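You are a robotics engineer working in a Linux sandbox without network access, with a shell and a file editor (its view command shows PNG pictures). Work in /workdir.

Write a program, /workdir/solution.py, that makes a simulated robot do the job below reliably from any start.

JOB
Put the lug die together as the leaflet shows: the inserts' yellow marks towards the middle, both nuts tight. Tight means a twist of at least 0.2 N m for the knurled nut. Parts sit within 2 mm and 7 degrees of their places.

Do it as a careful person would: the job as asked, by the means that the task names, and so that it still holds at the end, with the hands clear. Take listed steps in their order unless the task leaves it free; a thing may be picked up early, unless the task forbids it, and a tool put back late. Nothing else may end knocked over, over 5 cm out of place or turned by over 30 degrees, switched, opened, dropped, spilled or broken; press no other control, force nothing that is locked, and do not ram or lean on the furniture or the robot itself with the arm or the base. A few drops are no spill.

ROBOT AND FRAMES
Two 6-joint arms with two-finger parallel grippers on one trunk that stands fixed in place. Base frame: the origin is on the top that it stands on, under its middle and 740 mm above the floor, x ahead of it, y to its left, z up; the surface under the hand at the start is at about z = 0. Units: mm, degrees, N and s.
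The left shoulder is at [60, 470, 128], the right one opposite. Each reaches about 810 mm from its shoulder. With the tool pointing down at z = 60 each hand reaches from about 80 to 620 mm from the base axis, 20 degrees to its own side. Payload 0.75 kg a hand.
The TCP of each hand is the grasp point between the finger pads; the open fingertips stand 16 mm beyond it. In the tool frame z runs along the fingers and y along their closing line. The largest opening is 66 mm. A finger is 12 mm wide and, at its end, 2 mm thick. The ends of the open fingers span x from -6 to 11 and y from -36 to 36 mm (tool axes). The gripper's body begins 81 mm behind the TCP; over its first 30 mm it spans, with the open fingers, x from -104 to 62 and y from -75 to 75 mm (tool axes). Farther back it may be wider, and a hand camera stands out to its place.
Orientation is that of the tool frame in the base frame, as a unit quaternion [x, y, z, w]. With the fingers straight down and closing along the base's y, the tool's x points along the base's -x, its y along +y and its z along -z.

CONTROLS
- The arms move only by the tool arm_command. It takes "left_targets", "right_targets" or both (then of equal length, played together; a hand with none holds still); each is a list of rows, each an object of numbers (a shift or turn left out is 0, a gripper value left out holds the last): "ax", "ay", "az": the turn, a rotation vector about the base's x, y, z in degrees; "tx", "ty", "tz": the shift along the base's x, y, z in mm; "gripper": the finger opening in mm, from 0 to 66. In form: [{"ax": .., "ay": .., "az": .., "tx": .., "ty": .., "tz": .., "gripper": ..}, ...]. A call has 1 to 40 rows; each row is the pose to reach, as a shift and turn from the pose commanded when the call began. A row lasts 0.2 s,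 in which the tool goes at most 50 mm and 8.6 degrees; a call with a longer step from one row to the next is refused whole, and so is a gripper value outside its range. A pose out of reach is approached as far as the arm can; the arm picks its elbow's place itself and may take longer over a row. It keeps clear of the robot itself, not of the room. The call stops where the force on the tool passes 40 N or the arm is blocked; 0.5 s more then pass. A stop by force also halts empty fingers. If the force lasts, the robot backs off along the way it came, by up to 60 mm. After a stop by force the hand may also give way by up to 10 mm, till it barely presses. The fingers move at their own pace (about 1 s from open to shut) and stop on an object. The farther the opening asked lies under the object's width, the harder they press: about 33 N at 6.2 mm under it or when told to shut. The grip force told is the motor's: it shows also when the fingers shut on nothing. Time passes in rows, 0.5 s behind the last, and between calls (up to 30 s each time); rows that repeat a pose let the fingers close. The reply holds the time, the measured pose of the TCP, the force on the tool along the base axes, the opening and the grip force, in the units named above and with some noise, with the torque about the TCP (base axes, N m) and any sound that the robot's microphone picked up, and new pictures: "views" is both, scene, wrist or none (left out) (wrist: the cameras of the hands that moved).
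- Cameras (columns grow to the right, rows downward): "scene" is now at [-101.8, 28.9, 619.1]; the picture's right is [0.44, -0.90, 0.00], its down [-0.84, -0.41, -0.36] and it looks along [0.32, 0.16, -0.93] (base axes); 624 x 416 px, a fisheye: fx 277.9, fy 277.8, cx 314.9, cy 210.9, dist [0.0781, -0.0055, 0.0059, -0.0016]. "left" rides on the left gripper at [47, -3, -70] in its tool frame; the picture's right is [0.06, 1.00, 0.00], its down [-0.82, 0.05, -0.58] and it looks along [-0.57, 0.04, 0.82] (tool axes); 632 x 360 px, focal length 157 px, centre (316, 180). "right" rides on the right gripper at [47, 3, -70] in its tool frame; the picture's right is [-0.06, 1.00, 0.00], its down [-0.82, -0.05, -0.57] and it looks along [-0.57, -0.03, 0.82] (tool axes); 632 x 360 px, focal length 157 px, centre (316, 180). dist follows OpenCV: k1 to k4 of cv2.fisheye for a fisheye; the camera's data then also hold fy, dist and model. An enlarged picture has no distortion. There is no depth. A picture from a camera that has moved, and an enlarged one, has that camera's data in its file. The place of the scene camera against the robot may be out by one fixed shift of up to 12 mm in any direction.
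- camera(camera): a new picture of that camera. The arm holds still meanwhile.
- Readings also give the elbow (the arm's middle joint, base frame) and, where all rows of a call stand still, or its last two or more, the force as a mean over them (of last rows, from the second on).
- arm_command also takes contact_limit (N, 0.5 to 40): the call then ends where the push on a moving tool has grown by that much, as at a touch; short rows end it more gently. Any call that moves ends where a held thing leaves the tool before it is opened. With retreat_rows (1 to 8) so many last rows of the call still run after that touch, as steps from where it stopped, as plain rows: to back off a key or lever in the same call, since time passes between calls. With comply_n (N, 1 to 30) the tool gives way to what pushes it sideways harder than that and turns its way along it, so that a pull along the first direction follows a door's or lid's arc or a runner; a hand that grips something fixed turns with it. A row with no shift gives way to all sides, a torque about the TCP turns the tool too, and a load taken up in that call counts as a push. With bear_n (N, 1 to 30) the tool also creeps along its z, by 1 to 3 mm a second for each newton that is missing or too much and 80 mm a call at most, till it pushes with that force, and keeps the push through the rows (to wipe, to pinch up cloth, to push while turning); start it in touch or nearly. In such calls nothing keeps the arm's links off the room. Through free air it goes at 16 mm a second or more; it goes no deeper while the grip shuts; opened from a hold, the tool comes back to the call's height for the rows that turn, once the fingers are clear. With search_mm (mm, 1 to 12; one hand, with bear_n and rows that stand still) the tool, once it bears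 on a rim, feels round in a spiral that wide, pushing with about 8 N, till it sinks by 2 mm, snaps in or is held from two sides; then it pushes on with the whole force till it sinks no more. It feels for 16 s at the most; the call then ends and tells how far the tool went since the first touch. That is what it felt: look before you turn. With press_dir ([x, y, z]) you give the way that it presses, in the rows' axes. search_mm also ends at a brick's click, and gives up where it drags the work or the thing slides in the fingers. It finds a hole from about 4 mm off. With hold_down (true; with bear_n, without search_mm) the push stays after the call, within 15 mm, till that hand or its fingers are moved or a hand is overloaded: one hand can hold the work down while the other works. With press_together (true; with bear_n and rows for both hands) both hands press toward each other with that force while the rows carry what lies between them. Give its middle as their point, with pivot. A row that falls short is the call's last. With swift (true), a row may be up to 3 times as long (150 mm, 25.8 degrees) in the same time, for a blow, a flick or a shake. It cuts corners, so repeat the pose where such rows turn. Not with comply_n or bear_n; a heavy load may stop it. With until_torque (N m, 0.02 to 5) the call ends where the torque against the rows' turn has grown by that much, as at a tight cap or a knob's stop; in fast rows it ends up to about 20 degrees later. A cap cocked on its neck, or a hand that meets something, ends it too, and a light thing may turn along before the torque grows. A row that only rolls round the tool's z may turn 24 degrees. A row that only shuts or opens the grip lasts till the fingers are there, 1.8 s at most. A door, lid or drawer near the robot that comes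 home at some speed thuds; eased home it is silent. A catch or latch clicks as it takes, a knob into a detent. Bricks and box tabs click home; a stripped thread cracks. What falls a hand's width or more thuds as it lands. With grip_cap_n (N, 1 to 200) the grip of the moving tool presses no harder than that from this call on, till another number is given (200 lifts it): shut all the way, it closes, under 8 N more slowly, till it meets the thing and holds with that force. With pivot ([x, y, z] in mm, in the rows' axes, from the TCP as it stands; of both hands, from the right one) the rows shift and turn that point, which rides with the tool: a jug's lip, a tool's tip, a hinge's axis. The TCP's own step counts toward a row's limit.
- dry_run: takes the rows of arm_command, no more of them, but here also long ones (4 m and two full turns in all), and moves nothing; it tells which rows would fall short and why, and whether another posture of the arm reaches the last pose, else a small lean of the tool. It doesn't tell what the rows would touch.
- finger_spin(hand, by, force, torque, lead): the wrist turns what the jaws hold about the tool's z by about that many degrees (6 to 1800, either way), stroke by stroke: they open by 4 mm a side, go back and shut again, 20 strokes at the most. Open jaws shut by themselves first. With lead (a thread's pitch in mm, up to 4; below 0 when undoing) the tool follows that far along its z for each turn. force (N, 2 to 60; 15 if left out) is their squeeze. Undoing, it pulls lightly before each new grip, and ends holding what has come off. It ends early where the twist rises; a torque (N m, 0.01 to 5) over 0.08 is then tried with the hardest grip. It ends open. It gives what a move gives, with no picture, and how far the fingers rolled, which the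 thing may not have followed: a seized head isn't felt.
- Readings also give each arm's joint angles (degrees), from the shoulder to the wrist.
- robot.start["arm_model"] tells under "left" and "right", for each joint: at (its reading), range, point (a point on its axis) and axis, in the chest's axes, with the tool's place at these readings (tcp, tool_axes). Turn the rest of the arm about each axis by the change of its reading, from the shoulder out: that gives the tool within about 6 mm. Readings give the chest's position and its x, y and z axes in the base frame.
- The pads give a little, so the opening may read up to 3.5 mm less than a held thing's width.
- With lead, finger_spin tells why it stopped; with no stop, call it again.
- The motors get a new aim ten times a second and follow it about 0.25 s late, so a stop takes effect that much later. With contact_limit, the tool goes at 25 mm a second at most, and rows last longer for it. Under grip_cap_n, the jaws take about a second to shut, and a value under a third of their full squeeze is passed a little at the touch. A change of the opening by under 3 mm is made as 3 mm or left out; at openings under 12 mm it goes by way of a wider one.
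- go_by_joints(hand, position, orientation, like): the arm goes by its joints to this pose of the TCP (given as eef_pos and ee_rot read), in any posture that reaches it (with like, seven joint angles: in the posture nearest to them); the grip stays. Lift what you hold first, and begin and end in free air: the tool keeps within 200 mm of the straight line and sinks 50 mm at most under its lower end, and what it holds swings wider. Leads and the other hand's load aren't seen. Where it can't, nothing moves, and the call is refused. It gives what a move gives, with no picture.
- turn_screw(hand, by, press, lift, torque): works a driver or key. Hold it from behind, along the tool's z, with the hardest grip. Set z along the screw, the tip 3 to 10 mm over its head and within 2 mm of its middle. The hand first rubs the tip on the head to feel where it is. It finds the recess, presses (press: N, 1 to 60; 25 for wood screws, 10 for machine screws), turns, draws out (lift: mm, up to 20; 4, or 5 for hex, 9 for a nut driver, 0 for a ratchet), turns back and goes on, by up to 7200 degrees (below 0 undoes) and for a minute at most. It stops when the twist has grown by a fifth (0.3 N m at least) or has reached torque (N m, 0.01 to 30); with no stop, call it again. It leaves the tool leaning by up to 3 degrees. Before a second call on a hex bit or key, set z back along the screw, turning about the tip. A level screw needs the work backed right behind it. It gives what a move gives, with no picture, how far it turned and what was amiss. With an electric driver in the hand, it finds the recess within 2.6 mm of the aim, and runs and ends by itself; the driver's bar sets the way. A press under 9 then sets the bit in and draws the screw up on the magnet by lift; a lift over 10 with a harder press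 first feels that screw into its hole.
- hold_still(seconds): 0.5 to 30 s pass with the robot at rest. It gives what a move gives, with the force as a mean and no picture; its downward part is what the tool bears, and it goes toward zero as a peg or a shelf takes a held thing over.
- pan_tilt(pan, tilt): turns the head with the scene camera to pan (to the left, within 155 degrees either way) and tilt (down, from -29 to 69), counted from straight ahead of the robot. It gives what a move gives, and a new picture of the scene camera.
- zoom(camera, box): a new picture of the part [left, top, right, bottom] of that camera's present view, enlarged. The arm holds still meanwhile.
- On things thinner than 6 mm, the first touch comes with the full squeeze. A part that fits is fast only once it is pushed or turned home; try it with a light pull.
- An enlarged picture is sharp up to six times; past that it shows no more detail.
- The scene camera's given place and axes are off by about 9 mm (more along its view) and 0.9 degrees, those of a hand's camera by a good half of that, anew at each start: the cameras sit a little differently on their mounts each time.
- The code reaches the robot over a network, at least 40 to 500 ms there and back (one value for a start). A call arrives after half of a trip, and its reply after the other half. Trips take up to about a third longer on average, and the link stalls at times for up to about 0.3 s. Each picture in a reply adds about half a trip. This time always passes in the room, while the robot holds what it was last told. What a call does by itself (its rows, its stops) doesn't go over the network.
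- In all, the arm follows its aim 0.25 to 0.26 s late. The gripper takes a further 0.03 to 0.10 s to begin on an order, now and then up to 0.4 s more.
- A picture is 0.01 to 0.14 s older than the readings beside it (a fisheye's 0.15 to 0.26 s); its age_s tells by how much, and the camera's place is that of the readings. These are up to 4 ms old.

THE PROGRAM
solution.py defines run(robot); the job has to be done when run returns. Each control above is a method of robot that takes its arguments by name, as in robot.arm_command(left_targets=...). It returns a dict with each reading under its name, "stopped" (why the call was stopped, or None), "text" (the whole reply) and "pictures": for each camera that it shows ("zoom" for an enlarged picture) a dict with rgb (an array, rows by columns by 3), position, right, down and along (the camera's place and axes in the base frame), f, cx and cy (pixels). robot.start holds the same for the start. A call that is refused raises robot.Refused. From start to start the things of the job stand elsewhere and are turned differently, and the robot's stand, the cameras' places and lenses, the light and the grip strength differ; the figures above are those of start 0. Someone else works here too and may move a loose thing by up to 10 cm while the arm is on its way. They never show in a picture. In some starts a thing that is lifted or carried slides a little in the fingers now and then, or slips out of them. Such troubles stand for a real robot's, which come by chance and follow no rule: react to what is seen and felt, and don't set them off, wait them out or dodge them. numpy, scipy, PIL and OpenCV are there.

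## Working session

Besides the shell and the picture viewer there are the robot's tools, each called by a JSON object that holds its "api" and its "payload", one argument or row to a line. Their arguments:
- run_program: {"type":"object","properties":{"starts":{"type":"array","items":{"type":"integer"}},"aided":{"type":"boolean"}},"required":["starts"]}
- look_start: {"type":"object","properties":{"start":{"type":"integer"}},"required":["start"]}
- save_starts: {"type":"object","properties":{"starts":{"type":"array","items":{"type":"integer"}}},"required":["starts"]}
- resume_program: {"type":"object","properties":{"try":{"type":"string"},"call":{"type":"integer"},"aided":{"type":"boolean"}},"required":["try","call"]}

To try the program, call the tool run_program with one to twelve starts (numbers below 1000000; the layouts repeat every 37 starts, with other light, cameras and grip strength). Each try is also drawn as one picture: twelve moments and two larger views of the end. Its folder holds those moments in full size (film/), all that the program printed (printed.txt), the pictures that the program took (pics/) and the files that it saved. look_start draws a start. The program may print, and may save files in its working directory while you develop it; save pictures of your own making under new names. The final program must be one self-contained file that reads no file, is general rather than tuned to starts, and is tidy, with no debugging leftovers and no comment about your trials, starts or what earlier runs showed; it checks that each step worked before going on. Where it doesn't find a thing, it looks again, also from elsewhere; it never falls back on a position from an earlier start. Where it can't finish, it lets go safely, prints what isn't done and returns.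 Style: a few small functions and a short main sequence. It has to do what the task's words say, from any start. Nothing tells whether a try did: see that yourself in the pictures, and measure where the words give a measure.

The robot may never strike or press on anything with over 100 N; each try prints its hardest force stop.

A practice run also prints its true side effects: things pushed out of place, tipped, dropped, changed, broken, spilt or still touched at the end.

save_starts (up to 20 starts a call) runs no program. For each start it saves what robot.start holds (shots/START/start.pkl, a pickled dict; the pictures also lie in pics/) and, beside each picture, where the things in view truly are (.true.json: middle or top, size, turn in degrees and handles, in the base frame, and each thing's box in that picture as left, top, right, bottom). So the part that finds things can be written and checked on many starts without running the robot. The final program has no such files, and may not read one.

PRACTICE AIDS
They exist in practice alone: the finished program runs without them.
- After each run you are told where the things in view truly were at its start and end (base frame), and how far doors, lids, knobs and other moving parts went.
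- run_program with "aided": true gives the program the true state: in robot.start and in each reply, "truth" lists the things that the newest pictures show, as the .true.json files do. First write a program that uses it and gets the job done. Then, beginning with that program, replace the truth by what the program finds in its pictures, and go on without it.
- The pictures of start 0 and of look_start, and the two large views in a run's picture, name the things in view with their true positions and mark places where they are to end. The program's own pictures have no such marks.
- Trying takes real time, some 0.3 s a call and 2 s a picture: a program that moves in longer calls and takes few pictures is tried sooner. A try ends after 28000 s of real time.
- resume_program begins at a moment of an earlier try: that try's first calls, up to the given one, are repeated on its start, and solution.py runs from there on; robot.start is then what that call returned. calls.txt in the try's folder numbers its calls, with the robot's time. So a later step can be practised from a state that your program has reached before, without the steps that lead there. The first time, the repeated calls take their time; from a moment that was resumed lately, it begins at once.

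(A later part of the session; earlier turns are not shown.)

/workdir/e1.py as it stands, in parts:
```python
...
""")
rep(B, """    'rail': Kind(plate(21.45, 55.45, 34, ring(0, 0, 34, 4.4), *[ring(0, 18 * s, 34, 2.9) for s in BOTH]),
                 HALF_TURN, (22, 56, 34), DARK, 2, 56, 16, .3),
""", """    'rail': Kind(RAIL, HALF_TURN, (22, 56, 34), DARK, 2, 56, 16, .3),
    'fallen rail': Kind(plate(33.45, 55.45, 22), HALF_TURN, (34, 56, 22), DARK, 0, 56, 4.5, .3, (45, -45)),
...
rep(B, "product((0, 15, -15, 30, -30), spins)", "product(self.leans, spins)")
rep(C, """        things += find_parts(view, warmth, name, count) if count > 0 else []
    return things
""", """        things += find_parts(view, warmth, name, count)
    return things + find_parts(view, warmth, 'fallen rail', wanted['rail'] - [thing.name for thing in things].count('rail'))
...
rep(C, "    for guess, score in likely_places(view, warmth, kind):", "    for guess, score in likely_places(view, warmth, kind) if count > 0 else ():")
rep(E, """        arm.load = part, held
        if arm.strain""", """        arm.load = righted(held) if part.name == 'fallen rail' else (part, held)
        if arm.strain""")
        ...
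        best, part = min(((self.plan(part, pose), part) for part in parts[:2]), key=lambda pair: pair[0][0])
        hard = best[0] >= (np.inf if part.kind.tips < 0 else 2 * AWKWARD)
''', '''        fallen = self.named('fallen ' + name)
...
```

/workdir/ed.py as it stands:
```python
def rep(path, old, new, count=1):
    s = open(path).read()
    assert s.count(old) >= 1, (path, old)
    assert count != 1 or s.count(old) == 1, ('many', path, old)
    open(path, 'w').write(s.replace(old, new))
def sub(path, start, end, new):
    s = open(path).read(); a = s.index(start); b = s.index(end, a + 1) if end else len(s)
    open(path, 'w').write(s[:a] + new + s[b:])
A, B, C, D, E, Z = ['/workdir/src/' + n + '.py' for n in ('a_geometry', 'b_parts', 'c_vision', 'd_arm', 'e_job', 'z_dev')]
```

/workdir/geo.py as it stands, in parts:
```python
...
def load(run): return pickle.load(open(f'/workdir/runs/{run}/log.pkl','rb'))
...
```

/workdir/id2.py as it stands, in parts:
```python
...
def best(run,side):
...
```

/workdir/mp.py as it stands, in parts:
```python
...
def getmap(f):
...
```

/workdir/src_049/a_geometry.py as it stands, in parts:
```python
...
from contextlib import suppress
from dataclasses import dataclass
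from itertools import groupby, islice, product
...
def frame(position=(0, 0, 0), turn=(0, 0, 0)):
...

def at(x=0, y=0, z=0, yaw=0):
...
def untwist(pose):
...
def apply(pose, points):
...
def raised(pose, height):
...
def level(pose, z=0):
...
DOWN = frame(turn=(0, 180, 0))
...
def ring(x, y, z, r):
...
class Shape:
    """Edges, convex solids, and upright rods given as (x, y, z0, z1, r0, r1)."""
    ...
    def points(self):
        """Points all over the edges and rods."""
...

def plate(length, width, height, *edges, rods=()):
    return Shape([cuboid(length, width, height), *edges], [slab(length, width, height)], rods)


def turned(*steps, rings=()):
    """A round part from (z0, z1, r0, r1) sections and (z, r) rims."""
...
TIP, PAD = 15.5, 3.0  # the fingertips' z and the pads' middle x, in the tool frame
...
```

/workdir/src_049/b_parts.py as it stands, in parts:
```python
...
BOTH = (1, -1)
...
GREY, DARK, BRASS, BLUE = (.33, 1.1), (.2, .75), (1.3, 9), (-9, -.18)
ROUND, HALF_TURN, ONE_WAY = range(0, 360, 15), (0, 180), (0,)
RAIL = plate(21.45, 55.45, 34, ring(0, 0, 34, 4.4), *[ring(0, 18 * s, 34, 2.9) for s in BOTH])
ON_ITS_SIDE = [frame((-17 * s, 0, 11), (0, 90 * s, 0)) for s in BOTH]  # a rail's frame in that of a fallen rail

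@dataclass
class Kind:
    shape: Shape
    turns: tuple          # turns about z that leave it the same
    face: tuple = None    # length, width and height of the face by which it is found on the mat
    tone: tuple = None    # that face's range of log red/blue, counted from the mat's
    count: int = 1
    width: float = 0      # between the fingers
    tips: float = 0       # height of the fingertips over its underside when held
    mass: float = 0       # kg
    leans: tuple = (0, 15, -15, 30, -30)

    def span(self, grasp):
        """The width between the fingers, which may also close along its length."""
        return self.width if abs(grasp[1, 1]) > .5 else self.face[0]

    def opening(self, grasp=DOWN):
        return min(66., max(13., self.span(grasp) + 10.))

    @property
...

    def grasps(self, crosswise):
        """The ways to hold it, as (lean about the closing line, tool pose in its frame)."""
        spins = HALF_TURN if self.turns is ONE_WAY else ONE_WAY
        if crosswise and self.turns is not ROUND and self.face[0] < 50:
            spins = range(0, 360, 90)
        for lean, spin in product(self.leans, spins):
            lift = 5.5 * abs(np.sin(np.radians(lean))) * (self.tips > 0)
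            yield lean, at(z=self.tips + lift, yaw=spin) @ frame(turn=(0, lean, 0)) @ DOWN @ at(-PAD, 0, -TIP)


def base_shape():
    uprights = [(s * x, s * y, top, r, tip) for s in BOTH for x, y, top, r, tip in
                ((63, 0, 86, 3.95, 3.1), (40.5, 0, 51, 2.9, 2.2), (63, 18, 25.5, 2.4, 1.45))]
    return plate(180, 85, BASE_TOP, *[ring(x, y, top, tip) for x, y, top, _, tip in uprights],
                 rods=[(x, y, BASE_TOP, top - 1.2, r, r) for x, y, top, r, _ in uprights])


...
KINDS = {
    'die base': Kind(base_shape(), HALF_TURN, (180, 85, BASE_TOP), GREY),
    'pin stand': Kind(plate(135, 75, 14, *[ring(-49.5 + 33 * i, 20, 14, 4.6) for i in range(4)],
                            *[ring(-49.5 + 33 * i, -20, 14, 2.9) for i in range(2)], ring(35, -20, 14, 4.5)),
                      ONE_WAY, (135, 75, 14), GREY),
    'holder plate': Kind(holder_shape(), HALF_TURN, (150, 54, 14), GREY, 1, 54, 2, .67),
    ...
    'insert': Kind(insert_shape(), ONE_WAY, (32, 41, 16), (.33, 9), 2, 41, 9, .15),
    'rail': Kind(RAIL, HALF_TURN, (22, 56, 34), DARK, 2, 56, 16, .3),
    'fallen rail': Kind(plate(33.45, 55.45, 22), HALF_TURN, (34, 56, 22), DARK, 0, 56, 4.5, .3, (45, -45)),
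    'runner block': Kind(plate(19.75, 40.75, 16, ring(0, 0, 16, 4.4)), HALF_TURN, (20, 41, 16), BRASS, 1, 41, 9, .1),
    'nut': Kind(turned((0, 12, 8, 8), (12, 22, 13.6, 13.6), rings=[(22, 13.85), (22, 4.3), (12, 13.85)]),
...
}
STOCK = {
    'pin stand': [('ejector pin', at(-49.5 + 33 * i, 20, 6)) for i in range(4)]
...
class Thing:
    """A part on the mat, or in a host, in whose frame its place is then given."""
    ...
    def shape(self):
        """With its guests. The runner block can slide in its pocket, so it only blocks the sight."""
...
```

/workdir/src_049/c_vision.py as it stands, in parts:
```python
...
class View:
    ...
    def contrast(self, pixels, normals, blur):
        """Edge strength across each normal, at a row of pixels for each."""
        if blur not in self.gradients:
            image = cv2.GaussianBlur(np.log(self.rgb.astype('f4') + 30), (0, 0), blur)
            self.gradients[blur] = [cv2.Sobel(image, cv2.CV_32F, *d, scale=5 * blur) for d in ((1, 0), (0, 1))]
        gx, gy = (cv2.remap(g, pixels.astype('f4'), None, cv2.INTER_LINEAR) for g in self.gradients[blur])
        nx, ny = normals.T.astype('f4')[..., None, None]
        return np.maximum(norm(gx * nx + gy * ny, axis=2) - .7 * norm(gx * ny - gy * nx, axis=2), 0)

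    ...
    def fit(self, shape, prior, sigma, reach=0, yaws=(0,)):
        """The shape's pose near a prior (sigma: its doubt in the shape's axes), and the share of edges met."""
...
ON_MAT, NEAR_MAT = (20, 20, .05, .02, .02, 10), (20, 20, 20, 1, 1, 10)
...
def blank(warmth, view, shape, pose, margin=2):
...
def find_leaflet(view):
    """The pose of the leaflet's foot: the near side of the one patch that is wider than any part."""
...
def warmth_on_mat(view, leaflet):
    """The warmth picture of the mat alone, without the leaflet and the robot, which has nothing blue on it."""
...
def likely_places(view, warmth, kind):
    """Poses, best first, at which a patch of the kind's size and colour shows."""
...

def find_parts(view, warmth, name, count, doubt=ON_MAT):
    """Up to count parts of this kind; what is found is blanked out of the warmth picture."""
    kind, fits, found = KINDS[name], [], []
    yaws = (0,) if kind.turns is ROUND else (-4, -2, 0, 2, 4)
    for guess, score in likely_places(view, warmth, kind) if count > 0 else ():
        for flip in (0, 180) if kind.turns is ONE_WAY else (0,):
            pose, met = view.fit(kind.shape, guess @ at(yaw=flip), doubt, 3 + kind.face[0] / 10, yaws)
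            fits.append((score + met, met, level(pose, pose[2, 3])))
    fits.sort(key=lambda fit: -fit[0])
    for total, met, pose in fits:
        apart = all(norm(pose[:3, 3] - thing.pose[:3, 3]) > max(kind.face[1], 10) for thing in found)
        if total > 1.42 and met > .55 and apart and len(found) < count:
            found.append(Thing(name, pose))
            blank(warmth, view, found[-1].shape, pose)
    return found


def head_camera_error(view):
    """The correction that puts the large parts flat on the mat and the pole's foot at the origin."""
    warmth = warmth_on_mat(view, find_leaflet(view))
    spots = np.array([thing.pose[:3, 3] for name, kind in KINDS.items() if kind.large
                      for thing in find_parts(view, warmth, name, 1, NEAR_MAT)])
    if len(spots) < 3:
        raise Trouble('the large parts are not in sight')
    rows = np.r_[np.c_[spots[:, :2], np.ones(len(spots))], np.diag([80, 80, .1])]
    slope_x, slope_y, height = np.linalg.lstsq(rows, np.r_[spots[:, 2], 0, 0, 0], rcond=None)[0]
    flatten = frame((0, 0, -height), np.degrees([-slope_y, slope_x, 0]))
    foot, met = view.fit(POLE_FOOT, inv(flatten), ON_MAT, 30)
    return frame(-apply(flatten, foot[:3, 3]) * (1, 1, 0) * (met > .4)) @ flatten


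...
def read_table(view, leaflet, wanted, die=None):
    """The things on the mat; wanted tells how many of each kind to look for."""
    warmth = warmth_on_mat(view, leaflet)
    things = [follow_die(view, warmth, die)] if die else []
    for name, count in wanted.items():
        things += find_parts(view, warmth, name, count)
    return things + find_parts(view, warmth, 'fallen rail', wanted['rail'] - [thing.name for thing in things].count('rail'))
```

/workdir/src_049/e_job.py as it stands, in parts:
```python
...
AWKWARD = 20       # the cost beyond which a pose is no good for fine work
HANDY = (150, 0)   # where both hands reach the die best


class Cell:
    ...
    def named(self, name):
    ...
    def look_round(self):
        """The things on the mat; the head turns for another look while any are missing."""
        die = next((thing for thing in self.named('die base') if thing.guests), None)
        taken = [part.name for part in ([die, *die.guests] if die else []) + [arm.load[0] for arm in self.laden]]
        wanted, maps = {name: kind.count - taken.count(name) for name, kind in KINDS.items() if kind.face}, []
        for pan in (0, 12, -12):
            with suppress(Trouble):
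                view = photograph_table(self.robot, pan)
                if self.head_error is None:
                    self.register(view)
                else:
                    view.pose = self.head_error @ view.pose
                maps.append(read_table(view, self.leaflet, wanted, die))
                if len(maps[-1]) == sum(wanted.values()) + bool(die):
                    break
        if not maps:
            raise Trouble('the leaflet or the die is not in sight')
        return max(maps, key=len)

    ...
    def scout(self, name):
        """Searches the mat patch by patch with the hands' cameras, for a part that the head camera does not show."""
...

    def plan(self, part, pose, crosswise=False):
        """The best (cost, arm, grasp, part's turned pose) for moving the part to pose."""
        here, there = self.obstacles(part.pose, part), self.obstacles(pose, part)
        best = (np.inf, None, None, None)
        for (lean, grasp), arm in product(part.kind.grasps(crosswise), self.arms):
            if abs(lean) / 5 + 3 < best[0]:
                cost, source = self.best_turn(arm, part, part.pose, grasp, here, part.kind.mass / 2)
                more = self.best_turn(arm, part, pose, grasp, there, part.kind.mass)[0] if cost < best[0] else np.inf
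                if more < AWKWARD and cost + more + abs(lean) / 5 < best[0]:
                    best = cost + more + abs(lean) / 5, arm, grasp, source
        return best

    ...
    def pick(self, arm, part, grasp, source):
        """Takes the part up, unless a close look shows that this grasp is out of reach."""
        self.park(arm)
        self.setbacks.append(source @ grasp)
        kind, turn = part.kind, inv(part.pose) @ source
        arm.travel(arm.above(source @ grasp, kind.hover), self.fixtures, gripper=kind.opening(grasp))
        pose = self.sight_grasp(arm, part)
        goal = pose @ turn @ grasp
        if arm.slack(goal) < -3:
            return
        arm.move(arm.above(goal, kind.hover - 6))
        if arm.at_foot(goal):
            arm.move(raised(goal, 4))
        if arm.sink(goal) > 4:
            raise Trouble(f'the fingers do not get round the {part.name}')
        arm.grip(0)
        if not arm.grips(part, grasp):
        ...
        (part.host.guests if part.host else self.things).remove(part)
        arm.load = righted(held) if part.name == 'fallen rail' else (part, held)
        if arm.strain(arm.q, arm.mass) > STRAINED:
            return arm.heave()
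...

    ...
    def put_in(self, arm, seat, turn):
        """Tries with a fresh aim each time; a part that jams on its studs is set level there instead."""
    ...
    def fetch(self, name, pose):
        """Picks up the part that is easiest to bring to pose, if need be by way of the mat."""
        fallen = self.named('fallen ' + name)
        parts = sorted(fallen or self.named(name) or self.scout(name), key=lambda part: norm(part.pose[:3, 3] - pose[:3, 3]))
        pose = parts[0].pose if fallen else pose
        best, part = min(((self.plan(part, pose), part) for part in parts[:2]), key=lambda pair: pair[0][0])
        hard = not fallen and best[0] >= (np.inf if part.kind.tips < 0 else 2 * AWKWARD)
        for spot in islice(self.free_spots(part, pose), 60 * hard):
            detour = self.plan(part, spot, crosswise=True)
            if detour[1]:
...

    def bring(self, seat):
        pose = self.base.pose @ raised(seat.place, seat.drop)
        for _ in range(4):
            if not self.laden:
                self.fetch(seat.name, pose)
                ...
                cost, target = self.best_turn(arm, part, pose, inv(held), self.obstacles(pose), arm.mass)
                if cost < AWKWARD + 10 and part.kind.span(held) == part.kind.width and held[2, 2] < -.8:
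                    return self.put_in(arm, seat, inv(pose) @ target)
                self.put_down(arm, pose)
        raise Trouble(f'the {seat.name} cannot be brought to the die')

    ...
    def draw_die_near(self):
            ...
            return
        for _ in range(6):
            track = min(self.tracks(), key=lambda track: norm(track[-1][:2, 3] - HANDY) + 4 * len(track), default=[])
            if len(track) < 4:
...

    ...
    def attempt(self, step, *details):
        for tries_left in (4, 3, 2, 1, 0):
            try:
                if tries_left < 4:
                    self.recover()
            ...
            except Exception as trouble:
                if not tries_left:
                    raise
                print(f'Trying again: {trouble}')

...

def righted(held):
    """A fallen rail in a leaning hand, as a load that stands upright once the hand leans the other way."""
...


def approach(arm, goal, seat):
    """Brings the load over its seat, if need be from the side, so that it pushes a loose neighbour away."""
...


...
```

View /workdir/t.png

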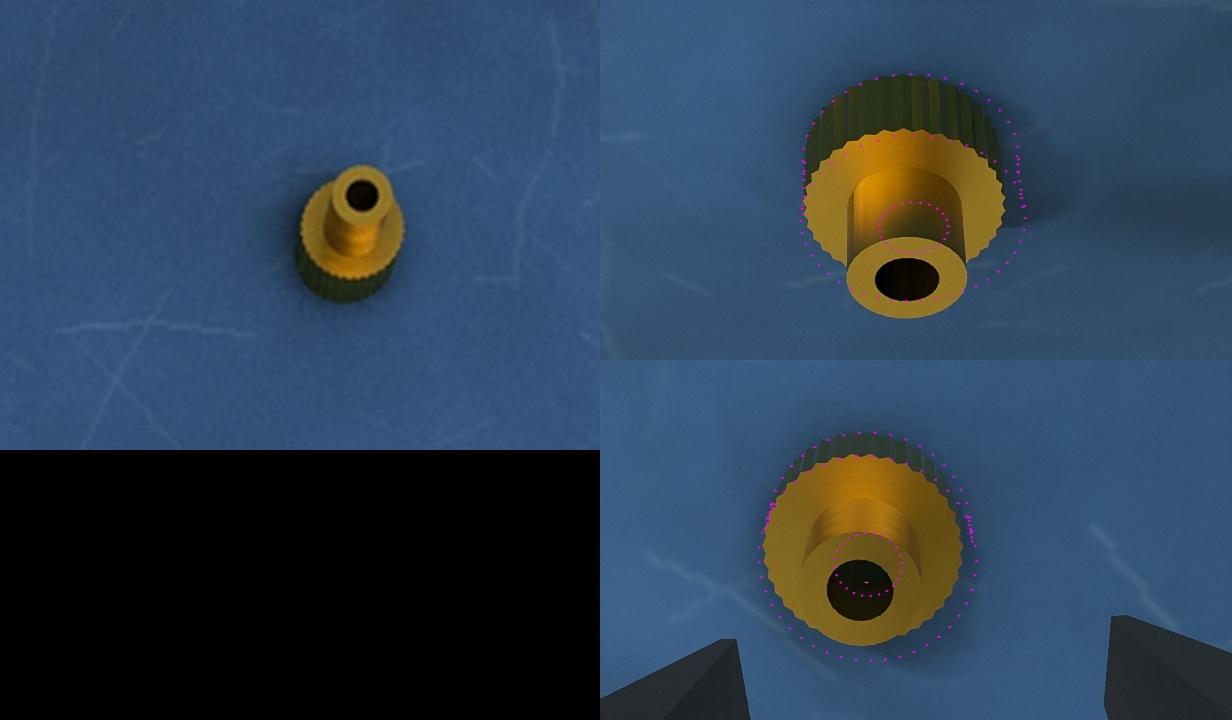

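```bash
cd /workdir; grep -B8 '^\[634\] TROUBLE' runs/049_start132/dev.txt | grep -E 'PICK|PUT' | cut -c1-100; grep -B8 'TROUBLE' runs/049_start34/dev.txt | grep PICK | cut -c1-80; grep -B12 -A3 'TROUBLE' runs/049_start131/dev.txt | cut -c1-190; cat > e3.py <<'E'
from ed import *
# memory
rep(C, """            self.gradients[blur] = [cv2.Sobel(image, cv2.CV_32F, *d, scale=5 * blur) for d in ((1, 0), (0, 1))]
        gx, gy = (cv2.remap(g, pixels.astype('f4'), None, cv2.INTER_LINEAR) for g in self.gradients[blur])
        nx, ny = normals.T.astype('f4')[..., None, None]
""", """            self.gradients[blur] = [cv2.Sobel(image, cv2.CV_32F, *d, scale=2500 * blur).astype('i2') for d in ((1, 0), (0, 1))]
        gx, gy = (cv2.remap(g, pixels.astype('f4'), None, cv2.INTER_LINEAR) for g in self.gradients[blur])
        nx, ny = normals.T.astype('f4')[..., None, None] / 500
""")
# tipped shapes
rep(A, '''def plate(length''', '''class Tipped(Shape):
    """A shape in a pose in which its rods are not upright."""

    def __init__(self, shape, pose):
        moved = shape.moved(pose)
        super().__init__([moved.edges], moved.solids)
        self.upright, self.pose = shape, pose

    def outline(self, eye):
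        return Shape([self.upright.outline(apply(inv(self.pose), eye))]).moved(self.pose).edges

    def hides(self, points, eye):
        return self.upright.hides(apply(inv(self.pose), points), apply(inv(self.pose), eye))


def plate(length''')
sub(B, "RAIL = plate(", "\n\n@dataclass", "")
rep(B, """    'rail': Kind(RAIL, HALF_TURN, (22, 56, 34), DARK, 2, 56, 16, .3),
    'fallen rail': Kind(plate(33.45, 55.45, 22), HALF_TURN, (34, 56, 22), DARK, 0, 56, 4.5, .3, (45, -45)),
""", """    'rail': Kind(plate(21.45, 55.45, 34, ring(0, 0, 34, 4.4), *[ring(0, 18 * s, 34, 2.9) for s in BOTH]),
                 HALF_TURN, (22, 56, 34), DARK, 2, 56, 16, .3),
""")
rep(B, "    leans: tuple = (0, 15, -15, 30, -30)\n", """    righted: str = None   # for a fallen part: what it is once it has been turned a stage towards upright,
    stage: object = None  # and the pose of that one's frame in its own
""")
sub(B, "    def grasps(", "def base_shape", '''    def grasps(self, detour):
        """The ways to hold it, as (lean about the closing line, tool pose in its frame)."""
        spins = HALF_TURN if self.turns is ONE_WAY else ONE_WAY
        if detour and self.turns is not ROUND and self.face[0] < 50 and not self.righted:
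            spins = range(0, 360, 90)
        ways = product((0, 15, -15, 30, -30), spins)
        if self.righted and not detour:
            lean = untwist(self.stage)[4] - 45
            ways = (lean, 0), (-lean, 180)
        for lean, spin in ways:
            lift = 5.5 * abs(np.sin(np.radians(lean))) * (self.tips > 0)
            yield lean, at(z=self.tips + lift, yaw=spin) @ frame(turn=(0, lean, 0)) @ DOWN @ at(-PAD, 0, -TIP)


''')
rep(B, "STOCK = {", '''

def fallen(name, shape, middle, states):
    """Kinds for a part that has tipped over about its y; it is gripped at the height middle of its own frame."""
    kinds, poses = {}, {name: at()}
    for state, (tilt, turns, face, righted) in states.items():
        pose = frame(turn=(0, tilt, 0)) @ at(z=-middle)
        poses[state] = pose = raised(pose, -apply(pose, shape.points())[:, 2].min())
        kinds[state] = replace(KINDS[name], shape=Tipped(shape, pose), turns=turns, face=face, count=0, righted=righted,
                               tips=max(1.5, apply(pose, (0, 0, middle))[2] - 6.5), stage=pose @ inv(poses[righted]))
    return kinds


NUT_UNDERSIDE = turned(rings=[(0, 8), (0, 4.3)])
FALLEN = {
    'rail': fallen('rail', plate(21.45, 55.45, 34), 17, {'rail on its side': (90, HALF_TURN, (34, 56, 22), 'rail')}),
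    'spring': fallen('spring', turned((1, 22, 6, 6), rings=[(22.5, 6.1), (.5, 6.1)]), 11.5,
                     {'spring on its side': (90, HALF_TURN, (23, 12, 8), 'spring')}),
    'nut': fallen('nut', KINDS['nut'].shape + NUT_UNDERSIDE, 17, {
        'nut aslant': (65, ONE_WAY, (26, 27, 14), 'nut'),
        'nut on its side': (90, ONE_WAY, (26, 27, 14), 'nut'),
        'nut upside down': (180, ROUND, (27, 27, 10), 'nut on its side')}),
}
KINDS.update(state for states in FALLEN.values() for state in states.items())
STOCK = {''')
rep(A, "from dataclasses import dataclass", "from dataclasses import dataclass, replace")
sub(C, "def find_parts", "def head_camera_error", '''def candidates(view, warmth, name, doubt):
    """Things of this kind that the view may show, each with its merit."""
    kind = KINDS[name]
    yaws = (0,) if kind.turns is ROUND else (-4, -2, 0, 2, 4)
    flips = range(0, 360, 15 if kind.righted else 180) if kind.turns is ONE_WAY else (0,)
    for (guess, score), flip in product(likely_places(view, warmth, kind), flips):
        pose, met = view.fit(kind.shape, guess @ at(yaw=flip), doubt, 3 + kind.face[0] / 10 + 3 * bool(kind.righted), yaws)
        if score + met > 1.42 and met > .55:
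            yield score + met - .05 * bool(kind.righted), Thing(name, level(pose, pose[2, 3]))


def find_parts(view, warmth, name, count, doubt=ON_MAT):
    """Up to count parts of this kind, upright or fallen; what is found is blanked out of the warmth picture."""
    fits, found = [fit for state in [name, *FALLEN.get(name, ())] for fit in candidates(view, warmth, state, doubt)], []
    for _, thing in sorted(fits, key=lambda fit: -fit[0]):
        apart = all(norm(thing.pose[:3, 3] - other.pose[:3, 3]) > max(thing.kind.face[1], 10) for other in found)
        if apart and len(found) < count:
            found.append(thing)
            blank(warmth, view, thing.shape, thing.pose)
    return found


''')
rep(C, """        things += find_parts(view, warmth, name, count)
    return things + find_parts(view, warmth, 'fallen rail', wanted['rail'] - [thing.name for thing in things].count('rail'))
""", """        things += find_parts(view, warmth, name, count) if count > 0 else []
    return things
""")
rep(E, "        arm.load = righted(held) if part.name == 'fallen rail' else (part, held)\n", "        arm.load = part, held\n")
rep(E, '''        fallen = self.named('fallen ' + name)
        parts = sorted(fallen or self.named(name) or self.scout(name), key=lambda part: norm(part.pose[:3, 3] - pose[:3, 3]))
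        pose = parts[0].pose if fallen else pose
''', '''        parts = self.named(name) or [thing for thing in self.things if thing.name in FALLEN.get(name, ())] or self.scout(name)
        parts.sort(key=lambda part: norm(part.pose[:3, 3] - pose[:3, 3]))
''')
rep(E, "hard = not fallen and best[0]", "hard = best[0]")
rep(E, "self.plan(part, spot, crosswise=True)", "self.plan(part, spot, detour=True)")
rep(E, '''    def plan(self, part, pose, crosswise=False):
        """The best (cost, arm, grasp, part's turned pose) for moving the part to pose."""
''', '''    def plan(self, part, pose, detour=False):
        """The best (cost, arm, grasp, part's turned pose) for moving the part to pose, or for righting it."""
        pose = part.pose if part.kind.righted and not detour else pose
''')
rep(E, "part.kind.grasps(crosswise)", "part.kind.grasps(detour)")
rep(E, '''                if cost < AWKWARD + 10 and part.kind.span(held) == part.kind.width and held[2, 2] < -.8:
                    return self.put_in(arm, seat, inv(pose) @ target)
''', '''                if cost < AWKWARD + 10 and part.kind.span(held) == part.kind.width and part.name == seat.name:
                    return self.put_in(arm, seat, inv(pose) @ target)
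                arm.load = righted(part, held)
''')
rep(E, "        for _ in range(4):\n            if not self.laden:", "        for _ in range(6):\n            if not self.laden:")
sub(E, "def righted(held)", "def approach", '''def righted(part, held):
    """The load, a stage nearer to upright if it is a fallen part and the hand can lean far enough for that."""
    if part.kind.righted and (held @ part.kind.stage)[2, 2] < -.66:
        return Thing(part.kind.righted, at()), held @ part.kind.stage
    return part, held


''')
rep(E, "taken = [part.name for part in ([die, *die.guests] if die else []) + [arm.load[0] for arm in self.laden]]", "taken = [part.name for part in ([die, *die.guests] if die else []) + [arm.load[0] for arm in self.laden]]")
rep(E, "        for tries_left in (4, 3, 2, 1, 0):\n            try:\n                if tries_left < 4:", "        for attempt in range(1, TRIES + 1):\n            try:\n                if attempt > 1:")
rep(E, "                if not tries_left:\n", "                if attempt == TRIES:\n")
rep(E, "HANDY = (150, 0)   # where both hands reach the die best\n", "HANDY = (150, 0)   # where both hands reach the die best\nTRIES = 7          # for each step\n")
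E
python3 e3.py; python3 a8.py; cat > a9.py <<'E'
from mp import *
for n,k in KINDS.items():
    if k.righted: print(n,round(k.tips,1),round(k.hover,1),untwist(k.stage),[(round(l),round((inv(g)@k.stage)[2,2],2)) for l,g in k.grasps(False)])
v=getmap('runs/049_start132/map0019.pkl'); e=head_camera_error(v); v.pose=e@v.pose; leaf=find_leaflet(v)
for m in ('0019','0993'):
    v=getmap(f'runs/049_start132/map{m}.pkl'); v.pose=e@v.pose; w=warmth_on_mat(v,leaf)
    for name in FALLEN:
        for st in [name,*FALLEN[name]]:
            t=time.time(); c=sorted(candidates(v,w,st,ON_MAT),key=lambda c:-c[0]); print(m,st,'%.1fs'%(time.time()-t),[(round(a,2),*untwist(b.pose)[[0,1,5]].round().astype(int).tolist()) for a,b in c[:3]])
E
python3 a9.py
```

```text
[618] PICK left insert [ 482.44  261.2  -111.23] lean -0 q [25. 31. 85.  2. 67. 93.] st 486
[633] PUT insert [-26.5   0.   58. ] turn 0
[217] PICK left ejector plate [286.23 210.77 -75.92] lean -15 q [ 53.  19. 108. 
[1184] PUT nut [63.  0. 75.] turn 165
[1188]   hold 155 met 0.86 best 0.87  [-0.12  0.26  0.48  0.   -0.71 -0.  ] gap 25.7
[1189]   fit 156 locate met 0.69 n 594 f 359 [ 0.85 -0.65  2.42  0.3  -0.1  -0.42]
[1204]   sink -1.37 in 14 [ 0.23 -0.32 -1.37  0.35 -0.04 -0.28] F [-0.2, 0.2, 14.0] gate 0.1@2.0 0.2@1.7 0.5@0.6 0.5@-1.0 0.3@-1.4
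[1205]   grip 37.0 -> 36.5
[1206] CHECK
[1207]   fit 157 locate met 0.72 n 951 f 382 [ 0.12 -0.13  2.57  0.12 -0.06 -0.01]
[1207]   fit 158 locate_guest met 0.95 n 102 f 382 [ 0.46 -0.48 -1.07  0.04 -0.05  0.  ]
[1207] ===== STEP 19 nut real 2459 robot 2221 sim 2010.3
[1207] PICK left nut [280.17 -30.   -60.  ] lean 15 q [68. 35. 78. -3. 51.  6.] st 506
[1214]   fit 159 locate met 0.86 n 103 f 855 [ 0.63  0.29  0.48  0.04  0.03 -0.  ]
[1217]   sink 23.23 in 2 [ 0.61 -2.17 23.23 -0.72 -0.3  -0.04] F [1.7, -1.8, 3.6] gate 
[1217] TROUBLE fill Trouble the fingers do not get round the nut 
[1217] RECOVER
[1218]   grip 46.7 -> 46.8
[1235] SURVEY 4 [('die', 122, 10, -89), ('pin', 126, -272, -72), ('was', 239, -269, 64), ('nut', 280, -30, 0)]
import 95 MB peak 96 now
map 106 MB peak 101 now
leaflet 209 MB peak 209 now
head 262 MB peak 262 now
table 858 MB peak 276 now
15 [7, 1.5, 1.0, 2, 3]
rail on its side 4.2 41.2 [-17.     0.    10.72   0.    90.     0.  ] [(45, np.float64(-0.71)), (-45, np.float64(-0.71))]
spring on its side 1.5 34.7 [-11.5   0.    6.1   0.   90.    0. ] [(45, np.float64(-0.71)), (-45, np.float64(-0.71))]
nut aslant 8.2 45.1 [-15.41   0.     7.48   0.    65.     0.  ] [(20, np.float64(-0.71)), (-20, np.float64(-0.71))]
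nut on its side 7.4 44.3 [-17.     0.    13.85   0.    90.     0.  ] [(45, np.float64(-0.71)), (-45, np.float64(-0.71))]
nut upside down 1.5 44.5 [-13.85   0.     5.     0.    90.     0.  ] [(45, np.float64(-0.71)), (-45, np.float64(-0.71))]
0019 rail 0.3s [(np.float32(1.89), 235, 412, 139), (np.float32(1.89), 209, 165, 3)]
0019 rail on its side 0.3s []
0019 spring 0.1s [(np.float32(1.77), 356, -35, 0), (np.float32(1.67), 161, 144, 0)]
0019 spring on its side 2.3s [(np.float32(1.65), 358, -36, -4)]
0019 nut 0.0s [(np.float32(1.94), 346, -79, 0), (np.float32(1.92), 178, -112, 0)]
0019 nut aslant 2.6s [(np.float32(1.48), 354, -81, 167), (np.float32(1.42), 354, -80, 175), (np.float32(1.4), 354, -81, 159)]
0019 nut on its side 2.7s []
0019 nut upside down 0.0s [(np.float32(1.48), 183, -115, 0)]
0993 rail 0.3s []
0993 rail on its side 0.3s []
0993 spring 0.1s []
0993 spring on its side 2.2s []
0993 nut 0.0s [(np.float32(1.91), 178, -112, 0), (np.float32(1.71), 340, -122, 0)]
0993 nut aslant 2.1s [(np.float32(1.42), 343, -123, 164), (np.float32(1.37), 342, -122, 129)]
0993 nut on its side 2.1s [(np.float32(1.44), 340, -122, 165), (np.float32(1.43), 340, -122, 163), (np.float32(1.43), 340, -122, 161)]
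0993 nut upside down 0.0s [(np.float32(1.85), 349, -125, 0), (np.float32(1.48), 183, -115, 0)]
```

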